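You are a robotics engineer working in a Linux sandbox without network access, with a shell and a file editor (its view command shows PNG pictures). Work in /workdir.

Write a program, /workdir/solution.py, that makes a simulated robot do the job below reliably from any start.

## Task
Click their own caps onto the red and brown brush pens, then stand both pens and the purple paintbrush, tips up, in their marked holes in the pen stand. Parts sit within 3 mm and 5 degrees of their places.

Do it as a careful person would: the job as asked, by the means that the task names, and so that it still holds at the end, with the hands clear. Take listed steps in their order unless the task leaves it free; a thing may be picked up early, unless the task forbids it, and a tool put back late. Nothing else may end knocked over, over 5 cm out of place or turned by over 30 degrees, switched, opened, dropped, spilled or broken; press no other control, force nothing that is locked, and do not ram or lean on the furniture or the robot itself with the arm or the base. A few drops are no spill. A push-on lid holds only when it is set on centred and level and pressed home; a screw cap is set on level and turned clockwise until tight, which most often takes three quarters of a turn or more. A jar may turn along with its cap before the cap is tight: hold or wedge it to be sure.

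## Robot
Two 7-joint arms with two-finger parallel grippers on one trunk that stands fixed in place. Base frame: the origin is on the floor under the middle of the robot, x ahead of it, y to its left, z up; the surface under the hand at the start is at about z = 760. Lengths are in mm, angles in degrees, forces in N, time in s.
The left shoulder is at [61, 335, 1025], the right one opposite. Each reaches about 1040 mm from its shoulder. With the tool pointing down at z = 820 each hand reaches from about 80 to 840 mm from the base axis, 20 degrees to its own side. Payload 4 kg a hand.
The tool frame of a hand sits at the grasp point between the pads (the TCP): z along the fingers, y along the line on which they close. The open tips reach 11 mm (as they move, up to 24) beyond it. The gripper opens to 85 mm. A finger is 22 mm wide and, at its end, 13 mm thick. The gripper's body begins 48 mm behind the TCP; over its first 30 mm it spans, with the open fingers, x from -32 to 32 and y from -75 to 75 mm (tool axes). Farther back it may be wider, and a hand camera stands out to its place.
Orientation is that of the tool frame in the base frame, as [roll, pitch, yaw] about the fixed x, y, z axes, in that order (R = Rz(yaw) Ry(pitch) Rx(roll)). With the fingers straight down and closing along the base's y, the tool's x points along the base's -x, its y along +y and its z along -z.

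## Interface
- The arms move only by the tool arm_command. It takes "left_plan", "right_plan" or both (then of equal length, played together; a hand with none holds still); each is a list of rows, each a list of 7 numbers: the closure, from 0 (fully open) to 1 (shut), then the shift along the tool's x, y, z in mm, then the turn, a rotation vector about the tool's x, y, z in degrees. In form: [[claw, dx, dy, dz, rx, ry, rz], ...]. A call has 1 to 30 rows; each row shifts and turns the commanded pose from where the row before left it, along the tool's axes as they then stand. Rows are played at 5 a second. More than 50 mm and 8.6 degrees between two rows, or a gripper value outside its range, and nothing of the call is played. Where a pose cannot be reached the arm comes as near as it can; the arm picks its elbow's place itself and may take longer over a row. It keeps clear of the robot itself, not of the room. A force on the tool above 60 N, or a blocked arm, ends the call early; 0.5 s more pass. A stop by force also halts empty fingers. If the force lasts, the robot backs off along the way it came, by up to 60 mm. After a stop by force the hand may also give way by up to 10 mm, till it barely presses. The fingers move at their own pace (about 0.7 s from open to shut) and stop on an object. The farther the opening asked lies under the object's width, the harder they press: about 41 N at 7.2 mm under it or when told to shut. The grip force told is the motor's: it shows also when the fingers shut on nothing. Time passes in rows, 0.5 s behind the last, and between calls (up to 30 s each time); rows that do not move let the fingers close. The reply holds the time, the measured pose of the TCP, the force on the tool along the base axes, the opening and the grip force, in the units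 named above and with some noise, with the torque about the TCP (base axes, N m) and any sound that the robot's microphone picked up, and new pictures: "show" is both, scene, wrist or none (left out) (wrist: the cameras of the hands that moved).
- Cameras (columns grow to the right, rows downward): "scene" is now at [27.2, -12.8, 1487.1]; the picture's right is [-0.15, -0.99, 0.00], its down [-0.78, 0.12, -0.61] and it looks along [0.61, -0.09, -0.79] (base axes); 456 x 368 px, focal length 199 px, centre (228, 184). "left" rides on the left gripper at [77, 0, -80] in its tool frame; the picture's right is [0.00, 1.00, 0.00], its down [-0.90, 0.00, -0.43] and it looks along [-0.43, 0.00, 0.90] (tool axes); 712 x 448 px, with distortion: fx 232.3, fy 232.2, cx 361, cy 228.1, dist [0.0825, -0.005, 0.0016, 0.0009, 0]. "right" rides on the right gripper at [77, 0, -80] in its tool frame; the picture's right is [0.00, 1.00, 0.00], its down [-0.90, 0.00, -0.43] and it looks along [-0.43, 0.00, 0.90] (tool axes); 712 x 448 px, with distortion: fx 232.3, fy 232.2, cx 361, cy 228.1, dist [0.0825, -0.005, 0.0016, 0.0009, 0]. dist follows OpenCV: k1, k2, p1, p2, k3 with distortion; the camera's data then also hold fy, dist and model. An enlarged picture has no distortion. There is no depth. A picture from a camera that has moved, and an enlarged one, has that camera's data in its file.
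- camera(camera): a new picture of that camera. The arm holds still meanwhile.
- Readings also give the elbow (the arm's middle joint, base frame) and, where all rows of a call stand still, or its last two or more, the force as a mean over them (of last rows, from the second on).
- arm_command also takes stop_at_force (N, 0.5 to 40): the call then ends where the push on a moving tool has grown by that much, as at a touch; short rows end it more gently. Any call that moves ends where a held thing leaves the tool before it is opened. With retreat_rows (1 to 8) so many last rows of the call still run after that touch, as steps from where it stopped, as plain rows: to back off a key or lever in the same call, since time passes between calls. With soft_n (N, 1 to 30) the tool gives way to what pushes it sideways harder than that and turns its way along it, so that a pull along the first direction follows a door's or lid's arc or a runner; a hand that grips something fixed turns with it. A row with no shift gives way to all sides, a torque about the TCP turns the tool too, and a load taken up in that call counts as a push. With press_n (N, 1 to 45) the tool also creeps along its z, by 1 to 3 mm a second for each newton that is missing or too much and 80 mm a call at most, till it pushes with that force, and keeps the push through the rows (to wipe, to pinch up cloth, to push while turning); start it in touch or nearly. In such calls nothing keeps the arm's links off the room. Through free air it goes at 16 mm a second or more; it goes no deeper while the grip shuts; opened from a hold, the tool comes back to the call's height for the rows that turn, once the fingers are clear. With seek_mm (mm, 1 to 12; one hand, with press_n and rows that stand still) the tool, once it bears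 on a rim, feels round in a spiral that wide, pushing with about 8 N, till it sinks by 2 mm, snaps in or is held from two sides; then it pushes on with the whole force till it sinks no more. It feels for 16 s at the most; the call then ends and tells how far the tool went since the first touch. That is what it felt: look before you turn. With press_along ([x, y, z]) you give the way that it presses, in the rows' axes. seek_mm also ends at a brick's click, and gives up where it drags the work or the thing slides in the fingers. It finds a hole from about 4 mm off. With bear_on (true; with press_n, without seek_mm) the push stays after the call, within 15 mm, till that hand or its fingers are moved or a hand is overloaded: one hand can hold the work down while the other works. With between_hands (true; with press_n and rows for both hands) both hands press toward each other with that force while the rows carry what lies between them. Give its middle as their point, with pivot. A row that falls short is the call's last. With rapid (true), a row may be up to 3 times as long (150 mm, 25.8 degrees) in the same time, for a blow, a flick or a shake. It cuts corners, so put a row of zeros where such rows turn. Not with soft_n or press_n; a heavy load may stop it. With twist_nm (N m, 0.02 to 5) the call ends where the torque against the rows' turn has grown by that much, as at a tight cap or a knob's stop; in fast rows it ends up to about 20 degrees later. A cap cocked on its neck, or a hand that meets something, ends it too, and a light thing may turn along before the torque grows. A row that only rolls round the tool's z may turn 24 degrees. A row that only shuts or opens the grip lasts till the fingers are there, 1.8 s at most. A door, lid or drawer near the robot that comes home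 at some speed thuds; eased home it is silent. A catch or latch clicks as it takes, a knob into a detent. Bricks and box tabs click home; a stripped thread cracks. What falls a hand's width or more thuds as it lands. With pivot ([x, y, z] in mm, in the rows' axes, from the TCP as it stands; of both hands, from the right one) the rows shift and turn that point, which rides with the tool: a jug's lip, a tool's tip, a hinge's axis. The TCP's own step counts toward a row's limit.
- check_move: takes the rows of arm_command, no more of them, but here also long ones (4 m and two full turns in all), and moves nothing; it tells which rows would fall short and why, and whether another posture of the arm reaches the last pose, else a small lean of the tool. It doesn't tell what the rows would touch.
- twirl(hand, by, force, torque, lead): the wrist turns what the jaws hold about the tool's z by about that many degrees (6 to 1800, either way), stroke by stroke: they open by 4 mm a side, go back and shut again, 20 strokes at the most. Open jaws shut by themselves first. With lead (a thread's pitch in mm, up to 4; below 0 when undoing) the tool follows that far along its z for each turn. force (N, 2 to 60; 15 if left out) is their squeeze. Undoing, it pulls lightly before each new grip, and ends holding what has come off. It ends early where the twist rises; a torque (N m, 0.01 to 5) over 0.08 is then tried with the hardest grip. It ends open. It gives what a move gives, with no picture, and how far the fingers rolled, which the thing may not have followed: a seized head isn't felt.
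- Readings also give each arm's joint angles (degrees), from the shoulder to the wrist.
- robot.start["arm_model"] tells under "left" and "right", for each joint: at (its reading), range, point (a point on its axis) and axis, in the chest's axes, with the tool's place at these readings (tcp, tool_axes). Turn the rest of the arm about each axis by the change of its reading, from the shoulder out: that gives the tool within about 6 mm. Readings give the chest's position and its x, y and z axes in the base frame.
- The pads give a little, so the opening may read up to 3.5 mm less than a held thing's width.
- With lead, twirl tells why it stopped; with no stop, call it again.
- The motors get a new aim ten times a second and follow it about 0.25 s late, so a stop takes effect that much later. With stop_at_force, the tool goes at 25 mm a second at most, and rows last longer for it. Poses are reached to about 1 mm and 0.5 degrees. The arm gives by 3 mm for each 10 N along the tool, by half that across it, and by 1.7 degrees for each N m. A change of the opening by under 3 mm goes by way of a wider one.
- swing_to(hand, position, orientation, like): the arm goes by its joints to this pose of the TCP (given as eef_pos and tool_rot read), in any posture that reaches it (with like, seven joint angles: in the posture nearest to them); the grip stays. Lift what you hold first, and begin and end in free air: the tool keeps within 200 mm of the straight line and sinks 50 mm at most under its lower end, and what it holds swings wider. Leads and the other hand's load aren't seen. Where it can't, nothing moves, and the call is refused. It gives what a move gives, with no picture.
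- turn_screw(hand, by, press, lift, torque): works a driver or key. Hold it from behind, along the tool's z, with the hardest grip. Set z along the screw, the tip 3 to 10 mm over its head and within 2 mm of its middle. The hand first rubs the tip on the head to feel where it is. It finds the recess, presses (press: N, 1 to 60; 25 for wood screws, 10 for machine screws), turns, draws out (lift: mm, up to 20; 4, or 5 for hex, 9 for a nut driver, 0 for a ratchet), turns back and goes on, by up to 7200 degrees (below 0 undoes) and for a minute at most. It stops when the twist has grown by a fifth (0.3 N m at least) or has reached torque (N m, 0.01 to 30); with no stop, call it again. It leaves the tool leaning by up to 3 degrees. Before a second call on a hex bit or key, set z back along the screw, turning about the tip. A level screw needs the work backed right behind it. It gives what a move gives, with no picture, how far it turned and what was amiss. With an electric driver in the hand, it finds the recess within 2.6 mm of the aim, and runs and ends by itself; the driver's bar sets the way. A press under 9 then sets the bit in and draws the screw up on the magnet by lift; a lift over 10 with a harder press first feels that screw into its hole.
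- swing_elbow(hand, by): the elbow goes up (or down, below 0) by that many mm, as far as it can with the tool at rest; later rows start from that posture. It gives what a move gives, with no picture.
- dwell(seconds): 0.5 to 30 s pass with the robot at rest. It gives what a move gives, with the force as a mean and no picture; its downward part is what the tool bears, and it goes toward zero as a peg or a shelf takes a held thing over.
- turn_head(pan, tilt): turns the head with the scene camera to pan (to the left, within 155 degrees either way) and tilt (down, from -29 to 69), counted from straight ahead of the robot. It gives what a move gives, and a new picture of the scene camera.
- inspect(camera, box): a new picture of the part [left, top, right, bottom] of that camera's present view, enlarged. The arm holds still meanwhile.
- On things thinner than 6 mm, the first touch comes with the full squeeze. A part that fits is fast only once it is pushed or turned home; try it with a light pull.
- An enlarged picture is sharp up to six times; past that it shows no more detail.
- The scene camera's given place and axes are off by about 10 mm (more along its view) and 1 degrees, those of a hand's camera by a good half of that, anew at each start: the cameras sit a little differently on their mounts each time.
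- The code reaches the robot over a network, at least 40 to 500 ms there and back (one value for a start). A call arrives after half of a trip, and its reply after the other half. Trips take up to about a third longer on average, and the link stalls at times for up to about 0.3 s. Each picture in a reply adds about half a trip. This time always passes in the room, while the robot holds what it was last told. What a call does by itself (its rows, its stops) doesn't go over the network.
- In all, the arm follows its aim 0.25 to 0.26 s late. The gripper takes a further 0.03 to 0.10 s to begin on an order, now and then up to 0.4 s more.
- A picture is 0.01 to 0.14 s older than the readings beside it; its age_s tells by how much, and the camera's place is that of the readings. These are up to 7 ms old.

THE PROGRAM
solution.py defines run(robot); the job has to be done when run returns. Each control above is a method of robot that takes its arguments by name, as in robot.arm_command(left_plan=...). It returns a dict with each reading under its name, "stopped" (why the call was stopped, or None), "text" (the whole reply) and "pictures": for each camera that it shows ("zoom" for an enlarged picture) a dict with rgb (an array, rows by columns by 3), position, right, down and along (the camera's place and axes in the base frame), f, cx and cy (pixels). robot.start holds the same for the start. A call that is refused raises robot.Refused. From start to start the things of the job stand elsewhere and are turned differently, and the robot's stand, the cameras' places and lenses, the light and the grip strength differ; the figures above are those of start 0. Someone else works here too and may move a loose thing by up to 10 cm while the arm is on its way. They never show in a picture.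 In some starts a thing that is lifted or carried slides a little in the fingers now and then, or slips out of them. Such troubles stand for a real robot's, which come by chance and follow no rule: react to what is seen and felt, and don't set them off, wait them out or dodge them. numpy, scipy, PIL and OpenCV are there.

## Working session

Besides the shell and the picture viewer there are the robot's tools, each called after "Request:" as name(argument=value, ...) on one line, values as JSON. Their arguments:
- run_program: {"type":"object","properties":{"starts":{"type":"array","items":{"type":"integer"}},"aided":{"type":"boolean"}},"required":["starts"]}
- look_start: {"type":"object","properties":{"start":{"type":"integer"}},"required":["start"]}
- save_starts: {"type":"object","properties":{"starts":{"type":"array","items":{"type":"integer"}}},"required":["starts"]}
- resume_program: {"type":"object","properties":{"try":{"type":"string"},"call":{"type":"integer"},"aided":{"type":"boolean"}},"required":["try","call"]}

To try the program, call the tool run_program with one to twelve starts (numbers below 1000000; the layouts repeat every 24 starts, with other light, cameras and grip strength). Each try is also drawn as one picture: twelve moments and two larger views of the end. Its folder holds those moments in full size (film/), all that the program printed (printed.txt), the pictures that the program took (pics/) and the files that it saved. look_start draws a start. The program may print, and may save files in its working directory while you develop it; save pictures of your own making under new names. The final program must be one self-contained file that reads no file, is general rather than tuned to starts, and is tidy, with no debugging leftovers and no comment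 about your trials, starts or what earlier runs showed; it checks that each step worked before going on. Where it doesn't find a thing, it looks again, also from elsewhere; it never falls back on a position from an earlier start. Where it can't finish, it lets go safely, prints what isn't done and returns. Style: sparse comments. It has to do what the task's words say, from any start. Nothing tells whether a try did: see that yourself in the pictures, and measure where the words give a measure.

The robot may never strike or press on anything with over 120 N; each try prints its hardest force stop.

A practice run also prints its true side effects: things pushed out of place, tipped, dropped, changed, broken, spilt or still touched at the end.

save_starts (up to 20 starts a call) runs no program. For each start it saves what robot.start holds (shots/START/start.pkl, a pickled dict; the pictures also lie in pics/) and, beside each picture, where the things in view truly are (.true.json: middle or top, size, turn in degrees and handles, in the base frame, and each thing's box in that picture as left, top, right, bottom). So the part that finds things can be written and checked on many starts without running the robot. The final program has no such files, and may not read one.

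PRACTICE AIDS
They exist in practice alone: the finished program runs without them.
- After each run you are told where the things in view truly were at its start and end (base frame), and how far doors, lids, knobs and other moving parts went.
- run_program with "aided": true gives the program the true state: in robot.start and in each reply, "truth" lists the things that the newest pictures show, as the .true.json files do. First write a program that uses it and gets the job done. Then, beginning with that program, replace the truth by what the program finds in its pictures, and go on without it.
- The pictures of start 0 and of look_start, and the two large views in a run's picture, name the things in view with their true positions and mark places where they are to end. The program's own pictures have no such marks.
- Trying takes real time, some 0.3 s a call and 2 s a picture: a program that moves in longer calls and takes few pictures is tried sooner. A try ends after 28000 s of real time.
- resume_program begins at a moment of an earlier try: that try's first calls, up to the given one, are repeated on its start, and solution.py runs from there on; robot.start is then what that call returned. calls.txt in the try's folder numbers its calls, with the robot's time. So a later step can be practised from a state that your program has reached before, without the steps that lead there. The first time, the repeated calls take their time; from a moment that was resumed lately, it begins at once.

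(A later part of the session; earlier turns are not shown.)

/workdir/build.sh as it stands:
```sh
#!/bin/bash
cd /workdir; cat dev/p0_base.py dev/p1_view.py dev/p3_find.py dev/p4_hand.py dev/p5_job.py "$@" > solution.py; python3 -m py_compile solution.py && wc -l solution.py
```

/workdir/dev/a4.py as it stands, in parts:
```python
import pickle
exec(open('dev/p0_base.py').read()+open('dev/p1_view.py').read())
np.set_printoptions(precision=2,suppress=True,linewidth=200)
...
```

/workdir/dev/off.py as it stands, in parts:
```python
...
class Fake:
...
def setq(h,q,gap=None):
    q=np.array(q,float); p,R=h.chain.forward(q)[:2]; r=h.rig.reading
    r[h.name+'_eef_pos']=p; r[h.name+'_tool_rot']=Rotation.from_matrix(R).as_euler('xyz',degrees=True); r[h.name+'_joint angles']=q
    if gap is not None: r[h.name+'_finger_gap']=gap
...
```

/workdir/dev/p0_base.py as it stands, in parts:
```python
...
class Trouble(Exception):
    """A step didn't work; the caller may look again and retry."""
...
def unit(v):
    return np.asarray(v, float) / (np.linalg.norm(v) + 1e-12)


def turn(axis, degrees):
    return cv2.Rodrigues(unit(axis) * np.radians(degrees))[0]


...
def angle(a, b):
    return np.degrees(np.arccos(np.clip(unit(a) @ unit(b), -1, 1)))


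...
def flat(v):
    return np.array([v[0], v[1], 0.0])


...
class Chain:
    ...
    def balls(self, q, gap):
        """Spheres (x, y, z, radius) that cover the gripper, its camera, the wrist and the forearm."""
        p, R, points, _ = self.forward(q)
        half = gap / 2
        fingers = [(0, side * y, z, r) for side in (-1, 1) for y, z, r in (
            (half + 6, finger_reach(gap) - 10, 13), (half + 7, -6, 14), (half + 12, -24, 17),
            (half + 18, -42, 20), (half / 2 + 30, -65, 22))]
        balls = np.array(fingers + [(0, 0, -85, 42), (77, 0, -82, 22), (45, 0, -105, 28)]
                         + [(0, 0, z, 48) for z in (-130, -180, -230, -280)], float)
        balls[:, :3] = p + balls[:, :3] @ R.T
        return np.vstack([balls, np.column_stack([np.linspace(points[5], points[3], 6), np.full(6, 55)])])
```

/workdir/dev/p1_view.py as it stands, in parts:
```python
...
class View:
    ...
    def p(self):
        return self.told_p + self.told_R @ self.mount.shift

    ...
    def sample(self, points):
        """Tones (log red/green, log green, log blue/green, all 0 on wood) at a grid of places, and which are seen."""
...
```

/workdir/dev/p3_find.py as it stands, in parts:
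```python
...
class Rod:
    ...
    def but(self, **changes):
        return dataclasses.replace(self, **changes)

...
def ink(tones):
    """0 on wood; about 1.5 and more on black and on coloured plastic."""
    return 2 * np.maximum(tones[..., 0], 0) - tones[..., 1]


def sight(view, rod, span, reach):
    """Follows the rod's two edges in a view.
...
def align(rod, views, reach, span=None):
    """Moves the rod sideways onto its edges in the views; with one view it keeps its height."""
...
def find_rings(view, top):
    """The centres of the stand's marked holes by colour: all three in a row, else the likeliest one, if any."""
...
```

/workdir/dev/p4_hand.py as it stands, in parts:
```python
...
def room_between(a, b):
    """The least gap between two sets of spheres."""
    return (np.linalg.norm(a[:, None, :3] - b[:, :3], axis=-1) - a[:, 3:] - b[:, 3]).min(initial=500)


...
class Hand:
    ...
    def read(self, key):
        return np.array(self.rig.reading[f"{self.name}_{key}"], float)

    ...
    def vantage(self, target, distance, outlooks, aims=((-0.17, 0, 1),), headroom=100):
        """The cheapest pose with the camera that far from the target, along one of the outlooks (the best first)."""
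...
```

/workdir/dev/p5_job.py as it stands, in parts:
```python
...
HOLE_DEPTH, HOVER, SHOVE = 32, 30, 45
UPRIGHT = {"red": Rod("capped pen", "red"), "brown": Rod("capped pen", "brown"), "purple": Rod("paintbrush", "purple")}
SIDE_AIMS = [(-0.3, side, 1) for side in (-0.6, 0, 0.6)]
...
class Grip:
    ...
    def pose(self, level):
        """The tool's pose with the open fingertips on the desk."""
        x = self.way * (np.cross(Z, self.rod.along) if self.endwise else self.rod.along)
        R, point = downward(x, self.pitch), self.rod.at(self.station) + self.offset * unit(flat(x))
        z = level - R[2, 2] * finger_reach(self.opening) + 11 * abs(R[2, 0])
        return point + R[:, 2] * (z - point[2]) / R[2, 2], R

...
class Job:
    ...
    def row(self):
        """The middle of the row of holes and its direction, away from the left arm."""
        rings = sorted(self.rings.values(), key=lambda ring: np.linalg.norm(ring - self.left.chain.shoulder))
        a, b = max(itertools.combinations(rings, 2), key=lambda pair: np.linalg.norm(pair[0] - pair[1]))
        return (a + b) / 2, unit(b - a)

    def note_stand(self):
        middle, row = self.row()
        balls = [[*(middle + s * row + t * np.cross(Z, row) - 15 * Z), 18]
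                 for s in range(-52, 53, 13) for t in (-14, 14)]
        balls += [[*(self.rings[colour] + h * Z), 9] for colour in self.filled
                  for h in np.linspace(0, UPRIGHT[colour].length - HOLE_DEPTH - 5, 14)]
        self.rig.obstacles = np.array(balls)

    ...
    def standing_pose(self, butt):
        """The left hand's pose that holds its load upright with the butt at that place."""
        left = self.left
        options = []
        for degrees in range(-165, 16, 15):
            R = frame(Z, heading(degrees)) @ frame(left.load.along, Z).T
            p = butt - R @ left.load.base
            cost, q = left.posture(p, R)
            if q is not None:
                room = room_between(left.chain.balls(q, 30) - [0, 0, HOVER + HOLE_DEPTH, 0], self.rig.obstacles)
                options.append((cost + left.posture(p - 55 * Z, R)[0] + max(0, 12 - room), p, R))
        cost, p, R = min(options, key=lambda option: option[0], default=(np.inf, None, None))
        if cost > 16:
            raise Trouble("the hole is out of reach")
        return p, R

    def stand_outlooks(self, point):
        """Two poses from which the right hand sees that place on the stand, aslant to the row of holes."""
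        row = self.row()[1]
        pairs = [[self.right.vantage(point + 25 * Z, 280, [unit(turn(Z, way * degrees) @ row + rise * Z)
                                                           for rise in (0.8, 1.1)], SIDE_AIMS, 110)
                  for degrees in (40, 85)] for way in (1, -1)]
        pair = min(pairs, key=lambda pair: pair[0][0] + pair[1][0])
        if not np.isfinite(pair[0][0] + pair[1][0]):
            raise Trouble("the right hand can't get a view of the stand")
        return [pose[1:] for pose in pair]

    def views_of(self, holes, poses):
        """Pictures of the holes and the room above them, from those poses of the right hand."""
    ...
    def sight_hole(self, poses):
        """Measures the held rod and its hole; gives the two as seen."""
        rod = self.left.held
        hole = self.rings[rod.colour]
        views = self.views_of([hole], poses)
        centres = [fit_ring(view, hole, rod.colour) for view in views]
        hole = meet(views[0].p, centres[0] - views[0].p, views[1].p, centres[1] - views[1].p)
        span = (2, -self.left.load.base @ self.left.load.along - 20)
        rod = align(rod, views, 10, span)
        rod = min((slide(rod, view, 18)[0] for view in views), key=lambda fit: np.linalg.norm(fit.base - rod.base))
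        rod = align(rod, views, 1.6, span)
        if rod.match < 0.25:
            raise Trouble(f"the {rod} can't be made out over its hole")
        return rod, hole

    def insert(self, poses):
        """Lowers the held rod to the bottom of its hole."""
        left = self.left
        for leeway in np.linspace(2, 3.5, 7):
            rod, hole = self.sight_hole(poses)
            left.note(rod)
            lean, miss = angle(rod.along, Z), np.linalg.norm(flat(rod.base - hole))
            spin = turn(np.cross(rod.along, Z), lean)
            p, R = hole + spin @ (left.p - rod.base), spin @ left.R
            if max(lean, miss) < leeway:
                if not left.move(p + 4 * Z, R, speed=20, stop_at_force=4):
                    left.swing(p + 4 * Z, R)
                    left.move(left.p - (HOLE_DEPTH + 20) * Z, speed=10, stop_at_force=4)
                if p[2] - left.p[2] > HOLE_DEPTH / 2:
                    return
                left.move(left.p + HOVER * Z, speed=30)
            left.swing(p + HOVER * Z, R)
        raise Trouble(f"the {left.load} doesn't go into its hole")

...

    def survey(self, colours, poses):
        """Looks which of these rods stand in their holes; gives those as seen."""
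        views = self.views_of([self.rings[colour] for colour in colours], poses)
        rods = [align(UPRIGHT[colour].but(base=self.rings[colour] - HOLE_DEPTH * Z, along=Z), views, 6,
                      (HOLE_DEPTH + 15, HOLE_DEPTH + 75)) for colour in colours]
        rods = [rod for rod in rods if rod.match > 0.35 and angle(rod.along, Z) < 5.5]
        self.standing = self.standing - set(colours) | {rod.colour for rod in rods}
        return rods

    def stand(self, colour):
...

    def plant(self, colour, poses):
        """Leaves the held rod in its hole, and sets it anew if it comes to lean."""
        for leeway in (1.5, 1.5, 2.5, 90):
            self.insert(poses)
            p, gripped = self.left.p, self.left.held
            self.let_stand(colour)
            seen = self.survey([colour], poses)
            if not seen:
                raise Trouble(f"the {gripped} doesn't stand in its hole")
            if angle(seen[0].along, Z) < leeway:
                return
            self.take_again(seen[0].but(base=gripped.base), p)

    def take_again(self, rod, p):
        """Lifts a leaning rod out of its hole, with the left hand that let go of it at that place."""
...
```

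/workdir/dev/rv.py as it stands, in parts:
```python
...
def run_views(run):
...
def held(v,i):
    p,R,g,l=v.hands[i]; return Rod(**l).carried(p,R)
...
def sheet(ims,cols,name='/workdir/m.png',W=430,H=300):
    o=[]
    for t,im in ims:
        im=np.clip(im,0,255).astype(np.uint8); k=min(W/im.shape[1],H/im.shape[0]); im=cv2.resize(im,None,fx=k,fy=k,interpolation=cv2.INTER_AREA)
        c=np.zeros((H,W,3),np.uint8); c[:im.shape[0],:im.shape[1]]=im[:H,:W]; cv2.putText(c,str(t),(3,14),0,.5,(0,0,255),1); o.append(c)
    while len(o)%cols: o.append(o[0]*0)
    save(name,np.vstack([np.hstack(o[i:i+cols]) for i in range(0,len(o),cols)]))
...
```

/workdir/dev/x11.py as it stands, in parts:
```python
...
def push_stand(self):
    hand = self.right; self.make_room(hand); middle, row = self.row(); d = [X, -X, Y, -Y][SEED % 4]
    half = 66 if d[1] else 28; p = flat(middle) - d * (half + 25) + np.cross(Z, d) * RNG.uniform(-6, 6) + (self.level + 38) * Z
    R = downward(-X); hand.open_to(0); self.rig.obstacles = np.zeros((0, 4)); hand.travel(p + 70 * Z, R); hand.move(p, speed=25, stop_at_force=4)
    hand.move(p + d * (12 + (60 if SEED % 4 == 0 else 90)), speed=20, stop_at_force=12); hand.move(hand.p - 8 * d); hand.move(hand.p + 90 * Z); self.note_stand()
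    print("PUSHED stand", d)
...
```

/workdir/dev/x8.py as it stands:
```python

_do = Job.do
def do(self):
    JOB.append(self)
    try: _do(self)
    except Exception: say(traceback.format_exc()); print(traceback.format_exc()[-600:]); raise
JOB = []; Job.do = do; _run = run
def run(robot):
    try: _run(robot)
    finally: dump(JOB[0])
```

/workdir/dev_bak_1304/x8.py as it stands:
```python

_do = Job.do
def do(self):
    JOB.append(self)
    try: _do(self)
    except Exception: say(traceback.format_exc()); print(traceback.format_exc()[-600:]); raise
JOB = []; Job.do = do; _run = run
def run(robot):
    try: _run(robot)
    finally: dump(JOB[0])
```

Request:
run_program(starts=[5,0], aided=true)

```text
start 5: the program ran to its end; ended at 235 s after 106 calls; force stops 0; side effects: none; picture: runs/019_start5/film.png
truly, at the start (base frame, mm): red brush pen middle [561.0, 137.0, 765.0], turned -156.0 degrees; brown brush pen middle [556.0, 96.0, 765.0], turned -156.0 degrees; round paintbrush middle [594.0, -73.0, 770.0], turned -67.0 degrees; red pen cap middle [746.0, 64.0, 766.0], turned 17.0 degrees; brown pen cap middle [720.0, 57.0, 767.0], turned 21.0 degrees; pen stand middle [450.0, -290.0, 781.0], turned -90.0 degrees; stained paper towel middle [663.0, 198.0, 764.0]; sketchbook middle [645.0, 18.0, 764.0], turned -87.0 degrees; sketchbook cover middle [657.0, -193.0, 764.0], turned to -0.0 degrees (shut 180.0, open 0.0); black brush pen middle [637.0, 349.0, 766.0], turned -94.0 degrees; blue brush pen middle [631.0, 379.0, 766.0], turned -94.0 degrees; mixing dish middle [590.0, -415.0, 765.0], turned -86.0 degrees; green brush pen middle [637.0, 407.0, 766.0], turned -91.0 degrees; black pen cap middle [687.0, 347.0, 767.0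], turned -94.0 degrees; blue pen cap middle [681.0, 378.0, 767.0], turned -94.0 degrees; yellow brush pen middle [631.0, 439.0, 766.0], turned -92.0 degrees
truly, at the end (base frame, mm): red brush pen middle [561.0, 137.0, 765.0], turned -156.0 degrees; brown brush pen middle [556.0, 96.0, 765.0], turned -156.0 degrees; round paintbrush middle [380.0, 219.0, 764.0], turned -108.0 degrees; red pen cap middle [746.0, 64.0, 766.0], turned 17.0 degrees; brown pen cap middle [720.0, 57.0, 767.0], turned 21.0 degrees; pen stand middle [358.0, -289.0, 781.0], turned -90.0 degrees; mixing dish middle [590.0, -415.0, 765.0], turned -86.0 degrees; sponge middle [600.0, -560.0, 776.0]; yellow brush pen middle [631.0, 439.0, 766.0], turned -92.0 degrees; watercolour block middle [615.0, 585.0, 765.0], turned -93.0 degrees; green brush pen middle [637.0, 407.0, 766.0], turned -91.0 degrees; blue brush pen middle [631.0, 379.0, 766.0], turned -94.0 degrees; black brush pen middle [637.0, 349.0, 766.0], turned -94.0 degrees; masking tape middle [610.0, -680.0, 769.0], turned -90.0 degrees; yellow pen cap middle [681.0, 439.0, 767.0], turned -92.0 degrees
truly, parts that move: sketchbook cover turns from 180 (shut) to 0 (open) degrees: -0 at the start, -0 to -0 on the way, -0 at the end
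PUSHED stand [-1. -0. -0.]
Setback: the purple paintbrush can't be made out over its hole
Not done: cap the red pen; cap the brown pen; stand the red capped pen in its hole; stand the brown capped pen in its hole; stand the purple paintbrush in its hole

start 0: the program ran to its end; ended at 281 s after 125 calls; force stops 0; side effects: none; picture: runs/019_start0/film.png
truly, at the start (base frame, mm): red brush pen middle [511.0, 88.0, 765.0], turned -156.0 degrees; brown brush pen middle [510.0, 58.0, 765.0], turned -156.0 degrees; round paintbrush middle [540.0, -147.0, 770.0], turned -70.0 degrees; red pen cap middle [696.0, 14.0, 766.0], turned 18.0 degrees; brown pen cap middle [675.0, 19.0, 767.0], turned 21.0 degrees; pen stand middle [400.0, -340.0, 781.0], turned -90.0 degrees; stained paper towel middle [613.0, 148.0, 764.0]; sketchbook cover middle [598.0, -269.0, 764.0], turned to -0.0 degrees (shut 180.0, open 0.0); black brush pen middle [586.0, 299.0, 766.0], turned -94.0 degrees; blue brush pen middle [580.0, 329.0, 766.0], turned -94.0 degrees; sketchbook middle [595.0, -57.0, 764.0], turned -89.0 degrees; black pen cap middle [637.0, 297.0, 767.0], turned -94.0 degrees; green brush pen middle [586.0, 357.0, 766.0], turned -91.0 degrees; blue pen cap middle [631.0, 328.0, 767.0], turned -94.0 degrees; set square middle [763.0, 158.0, 785.0], turned -87.0 degrees; yellow brush pen middle [580.0, 389.0, 766.0], turned -92.0 degrees
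truly, at the end (base frame, mm): red brush pen middle [511.0, 88.0, 765.0], turned -156.0 degrees; brown brush pen middle [510.0, 58.0, 765.0], turned -156.0 degrees; round paintbrush middle [376.0, 214.0, 764.0], turned -106.0 degrees; red pen cap middle [696.0, 14.0, 766.0], turned 18.0 degrees; brown pen cap middle [675.0, 19.0, 767.0], turned 21.0 degrees; pen stand middle [308.0, -339.0, 781.0], turned -90.0 degrees; mixing dish middle [540.0, -465.0, 765.0], turned -86.0 degrees; watercolour block middle [565.0, 535.0, 765.0], turned -93.0 degrees; sponge middle [550.0, -610.0, 776.0]; yellow brush pen middle [580.0, 389.0, 766.0], turned -92.0 degrees; green brush pen middle [586.0, 357.0, 766.0], turned -91.0 degrees; blue brush pen middle [580.0, 329.0, 766.0], turned -94.0 degrees; black brush pen middle [586.0, 299.0, 766.0], turned -94.0 degrees; yellow pen cap middle [631.0, 390.0, 767.0], turned -92.0 degrees; rinse jar middle [675.0, -435.0, 807.0], turned -90.0 degrees; green pen cap middle [637.0, 358.0, 767.0], turned -91.0 degrees
truly, parts that move: sketchbook cover turns from 180 (shut) to 0 (open) degrees: -0 at the start, -0 to -0 on the way, -0 at the end; supply box lid turns from 0 (shut) to 125 (open) degrees: -0 at the start, -0 to -0 on the way, -0 at the end; desk fan vanes turns from 0 (shut) to 180 (open) degrees: 0 at the start, 0 to 0 on the way, 0 at the end
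PUSHED stand [-1. -0. -0.]
Setback: the purple paintbrush can't be made out over its hole
Not done: cap the red pen; cap the brown pen; stand the red capped pen in its hole; stand the brown capped pen in its hole; stand the purple paintbrush in its hole
```

```bash
cd /workdir && export OMP_NUM_THREADS=1 OPENBLAS_NUM_THREADS=1; cat > /tmp/v.py <<'E'
exec(open('/workdir/dev/rv.py').read())
ims=[]
for run in ('019_start5','019_start0'):
    V,level=run_views(run)
    ns=[n for n,v in V.items() if v.hand=='right' and v.hands[0][3] and abs(v.hands[0][1][2,2])<0.7]
    for n in ns[:2]:
        v=V[n]; rod=held(v,0); print(run,n,v.p.round(),[np.round(sight(v,rod,(2,56),r)[1:][1],2) for r in (10,1.6)])
        im=v.rgb.copy(); im[v.clear==0]//=2
        ims.append((f'{run} {n}',im))
sheet(ims,4,W=300,H=420)
E
python3 /tmp/v.py
```

```text
019_start5 89 [ 497. -493.  997.] [np.float64(0.32), np.float64(0.35)]
019_start5 91 [ 571. -346.  996.] [np.float64(0.09), np.float64(0.0)]
019_start0 108 [ 452. -550. 1003.] [np.float64(0.4), np.float64(0.47)]
019_start0 110 [ 530. -399. 1002.] [np.float64(0.19), np.float64(0.09)]
```

View /workdir/m.png

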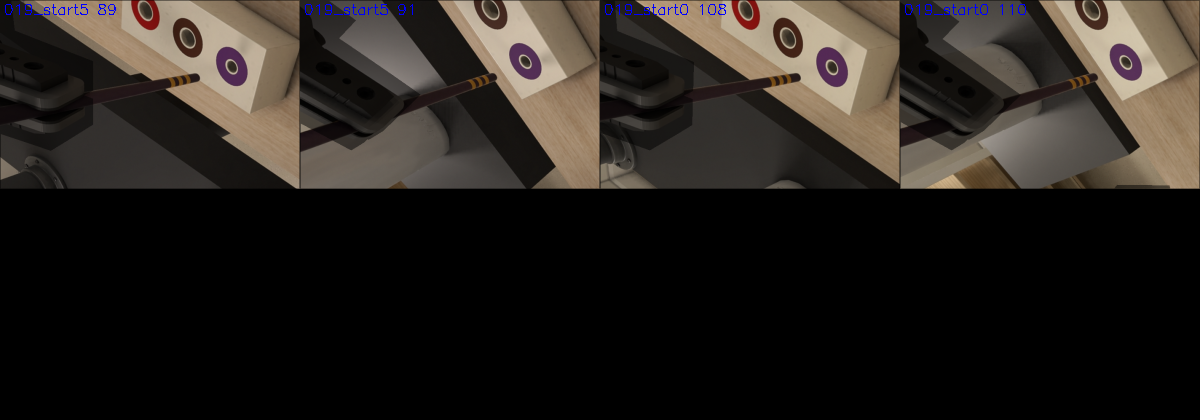

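```bash
cd /workdir && export OMP_NUM_THREADS=1 OPENBLAS_NUM_THREADS=1; cat > /tmp/b.py <<'E'
exec(open('/workdir/dev/off.py').read())
AZ=(-85,-60,-40,-25,20,30,40,60,85)
for run,n0 in (('019_start5',5),('019_start0',0)):
    V,level=run_views(run); job=Job(Fake(n0)); job.rig.level=level
    for n,v in V.items():
        if v.hand!='right' or v.rgb.shape[1]!=712 or n<25: continue
        rings=find_rings(v,level+42)
        if len(rings)<3: continue
        job.rings=rings; job.note_stand(); row=job.row()[1]
        for c in ('purple','red'):
            out=[]
            for d in AZ:
                u=turn(Z,d)@row; pts=flat(rings[c])+level*Z-np.linspace(70,160,10)[:,None]*u
                t,seen=v.sample(pts[None]); 
                cost=job.right.vantage(rings[c]+25*Z,280,[unit(u+r*Z) for r in (0.8,1.1)],SIDE_AIMS,110)[0] if c=='purple' or n<60 else 0
                out.append(f'{d}:{(ink(t)>0.8).mean():.1f}/{seen.mean():.1f}/{cost:.1f}')
            print(run,n,c,rings[c].round()[:2],' '.join(out))
E
python3 /tmp/b.py
```

```text
019_start5 44 purple [ 451. -332.] -85:0.0/1.0/2.0 -60:0.0/1.0/1.2 -40:0.0/1.0/1.6 -25:0.0/1.0/1.5 20:0.0/1.0/1.2 30:0.0/1.0/1.2 40:0.0/1.0/1.2 60:0.0/1.0/1.1 85:0.0/1.0/1.2
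019_start5 44 red [ 449. -248.] -85:0.0/1.0/2.0 -60:0.0/1.0/1.2 -40:0.3/1.0/1.2 -25:0.0/1.0/1.6 20:0.0/1.0/1.3 30:0.0/1.0/1.2 40:0.0/1.0/1.2 60:0.0/1.0/1.1 85:0.0/1.0/1.3
019_start5 77 purple [ 357. -332.] -85:0.0/1.0/4.2 -60:0.0/1.0/1.9 -40:0.0/1.0/1.7 -25:0.1/1.0/2.1 20:0.0/0.7/1.2 30:0.0/0.7/1.2 40:0.0/0.7/1.1 60:0.1/0.8/1.1 85:0.3/1.0/1.0
019_start5 77 red [ 357. -248.] -85:0.0/1.0/0.0 -60:0.0/1.0/0.0 -40:0.0/1.0/0.0 -25:0.0/0.4/0.0 20:0.0/0.0/0.0 30:0.0/0.0/0.0 40:0.0/0.0/0.0 60:0.0/0.0/0.0 85:0.3/0.3/0.0
019_start5 89 purple [ 356. -331.] -85:0.0/0.0/4.1 -60:0.1/0.0/1.9 -40:0.0/0.0/1.7 -25:0.1/0.0/2.1 20:0.2/1.0/1.2 30:0.0/1.0/1.2 40:0.7/1.0/1.1 60:0.5/1.0/1.1 85:0.6/1.0/1.0
019_start5 89 red [ 355. -245.] -85:0.0/0.0/0.0 -60:0.4/0.0/0.0 -40:0.2/0.0/0.0 -25:0.2/0.0/0.0 20:0.1/0.0/0.0 30:0.1/1.0/0.0 40:0.1/1.0/0.0 60:0.5/1.0/0.0 85:0.8/1.0/0.0
019_start0 44 purple [ 401. -382.] -85:0.0/1.0/2.5 -60:0.0/1.0/1.3 -40:0.0/1.0/1.8 -25:0.0/1.0/1.4 20:0.0/1.0/1.1 30:0.0/1.0/1.1 40:0.0/1.0/1.1 60:0.0/1.0/1.0 85:0.0/1.0/0.9
019_start0 44 red [ 399. -298.] -85:0.0/1.0/3.4 -60:0.0/1.0/1.5 -40:0.0/1.0/1.4 -25:0.0/1.0/1.7 20:0.0/1.0/1.2 30:0.0/1.0/1.2 40:0.0/1.0/1.1 60:0.0/1.0/1.0 85:0.0/1.0/0.9
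019_start0 97 purple [ 308. -381.] -85:0.0/1.0/4.2 -60:0.0/1.0/2.2 -40:0.0/1.0/2.1 -25:0.1/1.0/2.0 20:0.1/0.8/1.1 30:0.0/0.8/1.1 40:0.0/0.8/1.1 60:0.5/0.9/1.0 85:0.7/1.0/0.9
019_start0 97 red [ 308. -297.] -85:0.0/1.0/0.0 -60:0.0/1.0/0.0 -40:0.0/1.0/0.0 -25:0.0/0.6/0.0 20:0.0/0.1/0.0 30:0.0/0.0/0.0 40:0.0/0.0/0.0 60:0.3/0.1/0.0 85:0.7/0.5/0.0
019_start0 108 purple [ 308. -381.] -85:0.0/0.0/4.1 -60:0.2/0.0/2.2 -40:0.0/0.0/2.1 -25:0.1/0.0/1.9 20:0.2/1.0/1.1 30:0.0/1.0/1.1 40:0.8/1.0/1.0 60:0.5/1.0/1.0 85:0.7/1.0/0.9
019_start0 108 red [ 306. -297.] -85:0.0/0.0/0.0 -60:0.4/0.0/0.0 -40:0.3/0.0/0.0 -25:0.1/0.0/0.0 20:0.1/0.0/0.0 30:0.1/1.0/0.0 40:0.3/1.0/0.0 60:0.5/1.0/0.0 85:0.8/1.0/0.0
```

```bash
cd /workdir && python3 - <<'E'
def edit(p,pairs):
    s=open(p).read()
    for a,b in pairs:
        assert s.count(a)==1,(s.count(a),a)
        s=s.replace(a,b)
    open(p,'w').write(s)
edit('dev/p0_base.py',[
('''the gripper, its camera, the wrist and the forearm."""''','''the gripper, its camera and the arm."""'''),
('''        return np.vstack([balls, np.column_stack([np.linspace(points[5], points[3], 6), np.full(6, 55)])])
''','''        arm = np.vstack([np.linspace(points[5], points[3], 6), np.linspace(self.shoulder, points[3], 6)[:-1]])
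        return np.vstack([balls, np.column_stack([arm, [55] * 6 + [80] + [60] * 4])])
'''),
])
E
export OMP_NUM_THREADS=1 OPENBLAS_NUM_THREADS=1; cat > /tmp/c.py <<'E'
exec(open('/workdir/dev/off.py').read())
job=Job(Fake(0)); L,Rr=job.rig.hands
for f in sorted(glob.glob('/workdir/runs/01[3578]_*/log.txt')):
    worst=(999,); met=[]; seen=set()
    for l in open(f):
        m=re.match(r'\s*\. (\d+) \S+ (\w) t=.* gap (\S+) q \[(.*?)\]',l)
        if not m: continue
        setq(job.rig.hands[m[2]=='r'],m[4].split(),float(m[3])); seen.add(m[2])
        if len(seen)<2: continue
        a,b=L.balls(L.q,L.gap),Rr.balls(Rr.q,Rr.gap)
        c=min(room_between(a,b[-5:]),room_between(a[-5:],b))
        if 'meet the other' in l: met.append((round(c),round(room_between(a[:-5],b[:-5]))))
        elif c<worst[0]: worst=(round(c),m[1])
    print(f.split('/')[-2],worst,met[:6])
E
python3 /tmp/c.py | awk '{printf "%s | ", $0} NR%3==0{print ""}'
```

```text
013_start1003 (154, '218') [] | 013_start117 (157, '342') [] | 013_start142 (163, '365') [] | 
013_start167 (169, '343') [] | 013_start2050 (196, '228') [] | 013_start31337 (214, '333') [] | 
013_start42 (207, '340') [] | 013_start500012 (184, '339') [] | 013_start67 (164, '341') [] | 
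013_start92 (198, '337') [] | 015_start10 (180, '169') [] | 015_start11 (220, '481') [] | 
015_start12 (161, '190') [] | 015_start13 (139, '529') [] | 015_start6 (121, '971') [] | 
015_start7 (150, '174') [] | 015_start8 (165, '319') [] | 015_start9 (-28, '809') [(-30, 106), (-29, 105), (-31, 104), (-22, 102)] | 
017_start0 (166, '344') [] | 017_start1 (226, '238') [] | 017_start2 (194, '347') [] | 
018_start10 (26, '425') [(3, 82)] | 018_start3 (153, '398') [] | 018_start4 (218, '152') [] | 
018_start5 (-3, '815') [(-18, 83), (-19, 79), (-29, 82), (-19, 78), (-26, 69), (-19, 78)] | 018_start6 (199, '320') [] | 018_start7 (86, '454') [] | 
```

```bash
cd /workdir && python3 - <<'E'
def edit(p,pairs):
    s=open(p).read()
    for a,b in pairs:
        assert s.count(a)==1,(s.count(a),a)
        s=s.replace(a,b)
    open(p,'w').write(s)
edit('dev/p5_job.py',[
('''        left = self.left
        options = []
        for degrees in range(-165, 16, 15):
''','''        left, other_arm = self.left, self.right.balls(self.right.q, self.right.gap)
        options = []
        for degrees in range(-165, 16, 15):
'''),
('''                room = room_between(left.chain.balls(q, 30) - [0, 0, HOVER + HOLE_DEPTH, 0], self.rig.obstacles)
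''','''                lowered = left.chain.balls(q, 30) - [0, 0, HOVER + HOLE_DEPTH, 0]
                room = min(room_between(lowered, self.rig.obstacles), room_between(lowered, other_arm) / 2 - 20)
'''),
('''        """Two poses from which the right hand sees that place on the stand, aslant to the row of holes."""
        row = self.row()[1]
        pairs = [[self.right.vantage(point + 25 * Z, 280, [unit(turn(Z, way * degrees) @ row + rise * Z)
                                                           for rise in (0.8, 1.1)], SIDE_AIMS, 110)
                  for degrees in (40, 85)] for way in (1, -1)]
        pair = min(pairs, key=lambda pair: pair[0][0] + pair[1][0])
        if not np.isfinite(pair[0][0] + pair[1][0]):
            raise Trouble("the right hand can't get a view of the stand")
        return [pose[1:] for pose in pair]
''','''        """For each side of the row of holes, two poses from which the right hand sees that place on the stand."""
        row = self.row()[1]
        sides = [[self.right.vantage(point + 25 * Z, 280, [unit(turn(Z, degrees) @ row + rise * Z)
                                                           for rise in (0.8, 1.1)], SIDE_AIMS, 110)
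                  for degrees in slants] for slants in ((40, 85), (-32, -72))]
        sides = [(a[1:], b[1:]) for a, b in sides if np.isfinite(a[0] + b[0])]
        if not sides:
            raise Trouble("the right hand can't get a view of the stand")
        return sides
'''),
('''        rod = align(rod, views, 1.6, span)
        if rod.match < 0.25:
            raise Trouble(f"the {rod} can't be made out over its hole")
        return rod, hole

    def insert(self, poses):''','''        return align(rod, views, 1.6, span), hole

    def insert(self, sides):'''),
('''            rod, hole = self.sight_hole(poses)
''','''            rod, hole = self.sight_hole(sides[0])
            if rod.match < 0.4 and len(sides) > 1:
                sides.reverse()
                rod, hole = max((rod, hole), self.sight_hole(sides[0]), key=lambda seen: seen[0].match)
            if rod.match < 0.25:
                raise Trouble(f"the {rod} can't be made out over its hole")
'''),
('''    def survey(self, colours, poses):
        """Looks which of these rods stand in their holes; gives those as seen."""
        views = self.views_of([self.rings[colour] for colour in colours], poses)
        rods = [align(UPRIGHT[colour].but(base=self.rings[colour] - HOLE_DEPTH * Z, along=Z), views, 6,
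                      (HOLE_DEPTH + 15, HOLE_DEPTH + 75)) for colour in colours]
        rods = [rod for rod in rods if rod.match > 0.35 and angle(rod.along, Z) < 5.5]
        self.standing = self.standing - set(colours) | {rod.colour for rod in rods}
        return rods
''','''    def survey(self, colours, sides):
        """Looks which of these rods stand in their holes; gives those as seen, by colour."""
        seen = {}
        for poses in sides:
            views = self.views_of([self.rings[colour] for colour in colours], poses)
            for colour in colours:
                rod = UPRIGHT[colour].but(base=self.rings[colour] - HOLE_DEPTH * Z, along=Z)
                rod = align(rod, views, 6, (HOLE_DEPTH + 15, HOLE_DEPTH + 75))
                if rod.match > 0.35 and angle(rod.along, Z) < 5.5:
                    seen[colour] = rod
            if len(seen) == len(colours):
                break
        self.standing = self.standing - set(colours) | set(seen)
        return seen
'''),
('''    def plant(self, colour, poses):''','''    def plant(self, colour, sides):'''),
('''            self.insert(poses)
''','''            self.insert(sides)
'''),
('''            seen = self.survey([colour], poses)
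''','''            seen = self.survey([colour], sides).get(colour)
'''),
('''            if angle(seen[0].along, Z) < leeway:
                return
            self.take_again(seen[0].but(base=gripped.base), p)
''','''            if angle(seen.along, Z) < leeway:
                return
            self.take_again(seen.but(base=gripped.base), p)
'''),
])
E
awk 'length>120{print FILENAME": "FNR": "length}' dev/p*.py
grep -n "slipped out\|FAULT moved\|MOVED" runs/018_start6/log.txt | head -5 | cut -c1-170; n=$(grep -n "slipped out" runs/018_start6/log.txt | head -1 | cut -d: -f1); sed -n "$((n-14)),$((n))p" runs/018_start6/log.txt | cut -c1-170; echo; n=$(grep -n "made out in the" runs/018_start4/log.txt | head -1 | cut -d: -f1);  sed -n "$((n-45)),$((n))p" runs/018_start4/log.txt | grep -E '< pick|> pick|sight_pair|T (red|brown)' | tail -12 | cut -c1-170
```

```text
67:FAULT moved <red cap mid [655.9 285.4 773. ] hd -101.1 el -0.0 m 0.91>
97:FAULT moved <purple paintbrush mid [592.   96.7 770. ] hd 73.1 el -0.3 m 0.80>
142:FAULT moved <red pen mid [439.6 319.9 764.4] hd -96.2 el -0.1 m 0.86>
199:    ! pick: the red cap slipped out of the fingers
200:   ! set_out: the red cap slipped out of the fingers
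   < choose [<grip left red cap s23 p0 w1 e0 o0 crowd 0 cost 0.0> <grip  = <grip left red cap s23 p-12 w-1 e1 o0 crowd 67 cost 9.1>
   > pick <grip left red cap s23 p-12 w-1 e1 o0 crowd 67 cost 9.1> [410.   80.  759.9] @145 t=341.4
    . 146 swing l t=344.5 p [547.8 178.6 904.2] err 0.5 dq 2 F [ 1.  -0.4 -0.5] gap 85.1 q [ -4  37 -34  88  22  58 128]  
    . 147 swing l t=346.9 p [658.4 287.1 841.2] err 0.8 dq 1 F [-0.5 -0.4  0.1] gap 85.1 q [-17  50 -40  84  43  50 143]  
    . 149 arm_c l t=349.1 p [658.3 286.8 841.5] F [-0.   0.2 -0.1] gap 55.0 q [-17  50 -40  84  43  50 143]  
    . 150 swing l t=350.5 p [662.3 284.2 797.7] err 0.6 dq 5 F [0.3 0.3 0.1] gap 55.0 q [-16  54 -38  84  46  45 142]  
    . 151 arm_c l t=353.2 p [662.9 284.3 785. ] F [-0.4 -0.5  2.2] gap 55.0 q [-15  55 -37  85  47  44 141] stopped in row 9 (left hand): the force on the tool changed by
      T red pen cap [668.0, 287.0, 767.0] 19.0 92
    . 152 arm_c l t=354.5 p [662.4 284.4 787.1] F [-0.6  0.3  0.6] gap 55.0 q [-16  54 -37  85  47  44 141]  
      T red pen cap [668.0, 287.0, 767.0] 18.0 92
    . 153 arm_c l t=356.5 p [662.3 284.3 787.4] F [-0.4  0.1  1.8] gap 46.7 q [-16  54 -37  85  47  44 142]  
      T red pen cap [668.0, 284.0, 766.0] 18.0 91
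    . 154 arm_c l t=358.3 p [663.5 285.6 828.8] F [-0.2 -0.7  0.6] gap 0.0 q [-17  51 -40  83  44  48 144] stopped in row 4 (left hand): the held thing left the tool; the
      T red pen cap [710.0, 302.0, 767.0] 131.0 90
    ! pick: the red cap slipped out of the fingers

  > sight_pair  @314 t=621.6
     T brown pen cap [476.0, 23.0, 816.0] -79.0 91
     T brown pen cap [475.0, 23.0, 817.0] -78.0 91
  < sight_pair  = [<brown pen mid [386.3  48.  815.9] hd -15.4 el -0.3 m 0.71> <brown cap mid [477.   23.3 814.9] hd 166.6 el 2.2 m 0.58>]
    T brown pen cap [475.0, 24.0, 818.0] -147.0 89
  > sight_pair  @317 t=623.7
     T brown pen cap [475.0, 23.0, 817.0] -147.0 89
     T brown pen cap [475.0, 23.0, 817.0] -146.0 89
  < sight_pair  = [<brown pen mid [386.3  47.8 815.8] hd -15.4 el -0.3 m 0.70> <brown cap mid [479.   20.5 815. ] hd 159.0 el 2.7 m 0.41>]
    T brown pen cap [471.0, 26.0, 818.0] -170.0 86
  > sight_pair  @320 t=625.6
   ! sight_pair: pen and cap can't be made out in the fingers
```

```bash
cd /workdir && n=$(grep -n "made out in the" runs/018_start4/log.txt | head -1 | cut -d: -f1);  sed -n "$((n-75)),$((n+22))p" runs/018_start4/log.txt | grep -E 'pick|sight_pair|T brown pen cap| [a-z_]+ r t=' | sed 's/ q \[.*//' | cut -c1-190 | tail -42
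```

```text
 . 307 swing r t=612.1 p [426.4  22.4 859.6] err 0.6 dq 2 F [-0.6  0.1 -0.5] gap 13.0
   T brown pen cap [424.0, 28.0, 841.0] 94.0 74
 . 308 swing r t=614.3 p [446.3  18.3 855.5] err 0.5 dq 2 F [ 0.1 -0.3 -0.8] gap 13.0
   T brown pen cap [444.0, 28.0, 838.0] 104.0 77
 . 309 swing r t=617.0 p [483.6   6.1 851. ] err 0.8 dq 1 F [-0.6  1.2 -0.9] gap 13.0
   T brown pen cap [478.0, 21.0, 839.0] -97.0 90
 . 310 swing r t=618.2 p [488.7   5.4 827.7] err 0.5 dq 1 F [ 0.3  0.4 -0.8] gap 13.0
   T brown pen cap [483.0, 20.0, 816.0] -96.0 90
   T brown pen cap [483.0, 19.0, 816.0] -98.0 90
  > sight_pair  @311 t=619.9
     T brown pen cap [483.0, 19.0, 816.0] -97.0 90
     T brown pen cap [483.0, 20.0, 816.0] -98.0 90
  < sight_pair  = [<brown pen mid [386.5  47.7 815.8] hd -15.7 el -0.2 m 0.72> <brown cap mid [483.1  19.1 815. ] hd 164.3 el -0.1 m 0.57>]
  . 314 swing r t=621.6 p [482.1   9.  828.6] err 1.0 dq 1 F [ 1.1  0.  -0.7] gap 13.0
    T brown pen cap [476.0, 23.0, 817.0] -81.0 91
  > sight_pair  @314 t=621.6
     T brown pen cap [476.0, 23.0, 816.0] -79.0 91
     T brown pen cap [475.0, 23.0, 817.0] -78.0 91
  < sight_pair  = [<brown pen mid [386.3  48.  815.9] hd -15.4 el -0.3 m 0.71> <brown cap mid [477.   23.3 814.9] hd 166.6 el 2.2 m 0.58>]
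  . 317 swing r t=623.7 p [479.8   8.9 829.8] err 0.5 dq 10 F [ 0.  -0.1 -0.6] gap 13.0
    T brown pen cap [475.0, 24.0, 818.0] -147.0 89
  > sight_pair  @317 t=623.7
     T brown pen cap [475.0, 23.0, 817.0] -147.0 89
     T brown pen cap [475.0, 23.0, 817.0] -146.0 89
  < sight_pair  = [<brown pen mid [386.3  47.8 815.8] hd -15.4 el -0.3 m 0.70> <brown cap mid [479.   20.5 815. ] hd 159.0 el 2.7 m 0.41>]
  . 320 swing r t=625.6 p [477.   11.4 830.3] err 0.6 dq 7 F [-0.2 -0.7 -0.8] gap 13.0
    T brown pen cap [471.0, 26.0, 818.0] -170.0 86
  > sight_pair  @320 t=625.6
   ! sight_pair: pen and cap can't be made out in the fingers
   T brown pen cap [471.0, 26.0, 818.0] -169.0 86
  . 325 swing r t=631.0 p [473.9  12.5 851.4] err 0.4 dq 1 F [ 0.1  0.3 -0.2] gap 13.0
    T brown pen cap [468.0, 26.0, 839.0] -169.0 86
  . 326 swing r t=633.2 p [457.3  18.5 852.3] err 0.7 dq 1 F [-0.6 -0.4  0.2] gap 13.0
    T brown pen cap [455.0, 30.0, 837.0] 127.0 77
  . 327 swing r t=635.2 p [443.1  23.4 853. ] err 0.4 dq 3 F [-0.1 -0.5 -0.1] gap 13.0
    T brown pen cap [441.0, 32.0, 836.0] 107.0 75
  . 328 swing r t=637.5 p [425.4  27.  855.7] err 0.7 dq 0 F [ 0.7 -0.1 -0.4] gap 13.0
    T brown pen cap [421.0, 32.0, 838.0] 88.0 80
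  . 329 swing r t=639.5 p [414.6  33.1 853.9] err 0.7 dq 0 F [ 0.5 -0.2  0.4] gap 13.0
    T brown pen cap [406.0, 36.0, 837.0] 75.0 90
  . 330 swing r t=640.6 p [421.7  37.8 824.5] err 0.9 dq 1 F [-0.2  0.2 -0.1] gap 13.0
    T brown pen cap [413.0, 41.0, 807.0] 75.0 90
```

```bash
cd /workdir && sed -e 's/d = \[X, -X, Y, -Y\]\[SEED % 4\]/d = -X/' -e 's/(60 if SEED % 4 == 0 else 90)/95/' dev/x11.py > dev/x13.py && ./build.sh dev/dbg.py dev/x8.py dev/x13.py
```

```text
1558 solution.py
```

Request:
run_program(starts=[5,0,8], aided=true)

```text
start 5: the program ran to its end; ended at 1018 s after 540 calls; force stops 0; side effects: none; picture: runs/020_start5/film.png
truly, at the start (base frame, mm): red brush pen middle [561.0, 137.0, 765.0], turned -156.0 degrees; brown brush pen middle [556.0, 96.0, 765.0], turned -156.0 degrees; round paintbrush middle [594.0, -73.0, 770.0], turned -67.0 degrees; red pen cap middle [746.0, 64.0, 766.0], turned 17.0 degrees; brown pen cap middle [720.0, 57.0, 767.0], turned 21.0 degrees; pen stand middle [450.0, -290.0, 781.0], turned -90.0 degrees; stained paper towel middle [663.0, 198.0, 764.0]; sketchbook middle [645.0, 18.0, 764.0], turned -87.0 degrees; sketchbook cover middle [657.0, -193.0, 764.0], turned to -0.0 degrees (shut 180.0, open 0.0); black brush pen middle [637.0, 349.0, 766.0], turned -94.0 degrees; blue brush pen middle [631.0, 379.0, 766.0], turned -94.0 degrees; mixing dish middle [590.0, -415.0, 765.0], turned -86.0 degrees; green brush pen middle [637.0, 407.0, 766.0], turned -91.0 degrees; black pen cap middle [687.0, 347.0, 767.0], turned -94.0 degrees; blue pen cap middle [681.0, 378.0, 767.0], turned -94.0 degrees; yellow brush pen middle [631.0, 439.0, 766.0], turned -92.0 degrees
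truly, at the end (base frame, mm): red brush pen middle [359.0, -246.0, 835.0], turned 135.0 degrees; brown brush pen middle [359.0, -288.0, 835.0], turned -74.0 degrees; round paintbrush middle [358.0, -331.0, 863.0], turned 107.0 degrees; red pen cap middle [360.0, -246.0, 886.0], turned 44.0 degrees; brown pen cap middle [360.0, -288.0, 886.0], turned 45.0 degrees; pen stand middle [359.0, -288.0, 781.0], turned -91.0 degrees; mixing dish middle [590.0, -415.0, 765.0], turned -86.0 degrees; sponge middle [600.0, -560.0, 776.0]; yellow brush pen middle [631.0, 439.0, 766.0], turned -92.0 degrees; watercolour block middle [615.0, 585.0, 765.0], turned -93.0 degrees; green brush pen middle [637.0, 407.0, 766.0], turned -91.0 degrees; blue brush pen middle [631.0, 379.0, 766.0], turned -94.0 degrees; black brush pen middle [637.0, 349.0, 766.0], turned -94.0 degrees; masking tape middle [610.0, -680.0, 769.0], turned -90.0 degrees; yellow pen cap middle [681.0, 439.0, 767.0], turned -92.0 degrees
truly, parts that move: sketchbook cover turns from 180 (shut) to 0 (open) degrees: -0 at the start, -0 to -0 on the way, -0 at the end; supply box lid turns from 0 (shut) to 125 (open) degrees: -0 at the start, -0 to -0 on the way, -0 at the end
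MOVED purple paintbrush [596. -72. 763.] -> [539. -77. 764.]
MOVED brown cap [721.  56. 766.] -> [670. 100. 773.]
MOVED brown pen [557.  95. 765.] -> [563. 163. 770.]
PUSHED stand [-1. -0. -0.]
The pens are capped; all three stand in their holes.

start 0: the program ran to its end; ended at 1100 s after 579 calls; force stops 0; side effects: none; picture: runs/020_start0/film.png
truly, at the start (base frame, mm): red brush pen middle [511.0, 88.0, 765.0], turned -156.0 degrees; brown brush pen middle [510.0, 58.0, 765.0], turned -156.0 degrees; round paintbrush middle [540.0, -147.0, 770.0], turned -70.0 degrees; red pen cap middle [696.0, 14.0, 766.0], turned 18.0 degrees; brown pen cap middle [675.0, 19.0, 767.0], turned 21.0 degrees; pen stand middle [400.0, -340.0, 781.0], turned -90.0 degrees; stained paper towel middle [613.0, 148.0, 764.0]; sketchbook cover middle [598.0, -269.0, 764.0], turned to -0.0 degrees (shut 180.0, open 0.0); black brush pen middle [586.0, 299.0, 766.0], turned -94.0 degrees; blue brush pen middle [580.0, 329.0, 766.0], turned -94.0 degrees; sketchbook middle [595.0, -57.0, 764.0], turned -89.0 degrees; black pen cap middle [637.0, 297.0, 767.0], turned -94.0 degrees; green brush pen middle [586.0, 357.0, 766.0], turned -91.0 degrees; blue pen cap middle [631.0, 328.0, 767.0], turned -94.0 degrees; set square middle [763.0, 158.0, 785.0], turned -87.0 degrees; yellow brush pen middle [580.0, 389.0, 766.0], turned -92.0 degrees
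truly, at the end (base frame, mm): red brush pen middle [308.0, -299.0, 835.0], turned 116.0 degrees; brown brush pen middle [311.0, -342.0, 835.0], turned 104.0 degrees; round paintbrush middle [311.0, -383.0, 863.0], turned 76.0 degrees; red pen cap middle [308.0, -298.0, 886.0], turned 102.0 degrees; brown pen cap middle [310.0, -341.0, 886.0], turned 136.0 degrees; pen stand middle [310.0, -341.0, 781.0], turned -88.0 degrees; mixing dish middle [540.0, -465.0, 765.0], turned -86.0 degrees; watercolour block middle [565.0, 535.0, 765.0], turned -93.0 degrees; sponge middle [550.0, -610.0, 776.0]; yellow brush pen middle [580.0, 389.0, 766.0], turned -92.0 degrees; green brush pen middle [586.0, 357.0, 766.0], turned -91.0 degrees; blue brush pen middle [580.0, 329.0, 766.0], turned -94.0 degrees; black brush pen middle [586.0, 299.0, 766.0], turned -94.0 degrees; yellow pen cap middle [631.0, 390.0, 767.0], turned -92.0 degrees; rinse jar middle [675.0, -435.0, 807.0], turned -90.0 degrees; green pen cap middle [637.0, 358.0, 767.0], turned -91.0 degrees
truly, parts that move: sketchbook cover turns from 180 (shut) to 0 (open) degrees: -0 at the start, -0 to -0 on the way, -0 at the end; supply box lid turns from 0 (shut) to 125 (open) degrees: -0 at the start, -0 to -0 on the way, -0 at the end
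MOVED red cap [695.  14. 766.] -> [630. -37. 773.]
MOVED purple paintbrush [ 542. -145.  763.] -> [584. -62. 770.]
MOVED brown cap [675.  20. 766.] -> [655.  82. 767.]
PUSHED stand [-1. -0. -0.]
The pens are capped; all three stand in their holes.

start 8: the program ran to its end; ended at 1115 s after 597 calls; force stops 0; side effects: none; picture: runs/020_start8/film.png
truly, at the start (base frame, mm): red brush pen middle [511.0, 287.0, 765.0], turned -156.0 degrees; brown brush pen middle [512.0, 234.0, 765.0], turned -153.0 degrees; round paintbrush middle [544.0, 77.0, 770.0], turned -67.0 degrees; red pen cap middle [696.0, 214.0, 766.0], turned 17.0 degrees; brown pen cap middle [677.0, 204.0, 767.0], turned 25.0 degrees; pen stand middle [400.0, -140.0, 781.0], turned -90.0 degrees; stained paper towel middle [613.0, 348.0, 764.0]; sketchbook middle [595.0, 168.0, 764.0], turned -87.0 degrees; sketchbook cover middle [607.0, -43.0, 764.0], turned to -0.0 degrees (shut 180.0, open 0.0); black brush pen middle [587.0, 499.0, 766.0], turned -94.0 degrees; blue brush pen middle [581.0, 529.0, 766.0], turned -94.0 degrees; mixing dish middle [540.0, -265.0, 765.0], turned -86.0 degrees; black pen cap middle [637.0, 497.0, 767.0], turned -94.0 degrees; set square middle [763.0, 357.0, 785.0], turned -87.0 degrees; green brush pen middle [587.0, 557.0, 766.0], turned -91.0 degrees; blue pen cap middle [631.0, 528.0, 767.0], turned -94.0 degrees
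truly, at the end (base frame, mm): red brush pen middle [309.0, -99.0, 835.0], turned 85.0 degrees; brown brush pen middle [309.0, -141.0, 835.0], turned 80.0 degrees; round paintbrush middle [311.0, -182.0, 864.0], turned 90.0 degrees; red pen cap middle [310.0, -99.0, 886.0], turned 2.0 degrees; brown pen cap middle [309.0, -142.0, 886.0], turned -80.0 degrees; sponge middle [550.0, -410.0, 776.0]; masking tape middle [560.0, -530.0, 769.0], turned -90.0 degrees; blue brush pen middle [581.0, 529.0, 766.0], turned -94.0 degrees; black brush pen middle [587.0, 499.0, 766.0], turned -94.0 degrees; green brush pen middle [587.0, 557.0, 766.0], turned -91.0 degrees; yellow brush pen middle [581.0, 589.0, 766.0], turned -92.0 degrees; mixing dish middle [540.0, -265.0, 765.0], turned -86.0 degrees; blue pen cap middle [631.0, 528.0, 767.0], turned -94.0 degrees; black pen cap middle [637.0, 497.0, 767.0], turned -94.0 degrees; stained paper towel middle [614.0, 348.0, 763.0]; green pen cap middle [637.0, 558.0, 767.0], turned -91.0 degrees
truly, parts that move: sketchbook cover turns from 180 (shut) to 0 (open) degrees: -0 at the start, -0 to -0 on the way, -0 at the end; supply box lid turns from 0 (shut) to 125 (open) degrees: -0 at the start, -0 to -0 on the way, -0 at the end
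MOVED brown cap [676. 204. 766.] -> [642. 284. 767.]
MOVED red pen [510. 289. 765.] -> [459. 329. 765.]
MOVED brown pen [511. 235. 765.] -> [563. 279. 772.]
PUSHED stand [-1. -0. -0.]
Setback: the right hand didn't get there: out of reach
The pens are capped; all three stand in their holes.
```

```bash
cd /workdir && n=$(grep -n "didn't get there" runs/020_start8/log.txt | head -1 | cut -d: -f1); sed -n "$((n-9)),$((n+1))p" runs/020_start8/log.txt | grep -v '^ *T' | cut -c1-330; for r in 0 5 8; do echo $r $(grep -E 'sight_hole  =' runs/020_start$r/log.txt | sed 's/.*<\([a-z]*\) .* m \([0-9.]*\)>.*/\1 \2/'); done
```

```text
  < sight_hole  = [<purple paintbrush mid [ 311.1 -176.9  924.7] hd 72.2 el 85.5 m 0.37> [ 309.6 -183.2  800.7]]
  > sight_hole [[[ 274.5 -349.7  944.9] arr] [[ 145.9 -167.9  953.7] arr]] @402 t=727.2
   . 403 swing r t=730.8 p [ 353.2 -296.3  948.2] err 0.4 dq 0 F [0.6 0.6 0.3] gap 84.9 q [-58  35 -75 111  17  67  86]  
   . 404 swing r t=734.4 p [ 274.5 -349.8  945.4] err 0.6 dq 4 F [-0.8 -0.2  0.4] gap 84.9 q [-90  33 -95 126  20  62 141]  
   . 406 swing r t=736.4 p [ 208.  -299.1  957.9] err 0.5 dq 4 F [0.6 0.8 0.4] gap 84.9 q [ -84   38 -118  133   23   69  137]  
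   . 407 swing_to REFUSED swing_to was refused: it found no way there; nothing moved
   . 407 arm_c r t=741.2 p [ 194.  -282.3  957.4] F [ 0.3  0.6 -0.6] gap 84.9 q [ -27   74 -147  135   32  105   71]  ["right hand out of reach, approached as far as the arm can: row 3 (row 3: the arm would meet the robot's body; short by 12.0 mm and 7.0 degrees)"]
   ! sight_hole: the right hand didn't get there: out of reach
  ! insert: the right hand didn't get there: out of reach
0 purple 0.41 brown 0.25 brown 0.67 red 0.35 red 0.59
5 purple 0.17 purple 0.70 purple 0.67 brown 0.22 brown 0.61 red 0.46 red 0.44
8 purple 0.37 purple 0.45 purple 0.46 < sight_hole = [<brown capped pen mid [ 306.5 -135.9 901.6] hd 129.9 el 83.6 m -0.00> [ 310. -141.5 801.4]] brown 0.77 red 0.19 red 0.73
```

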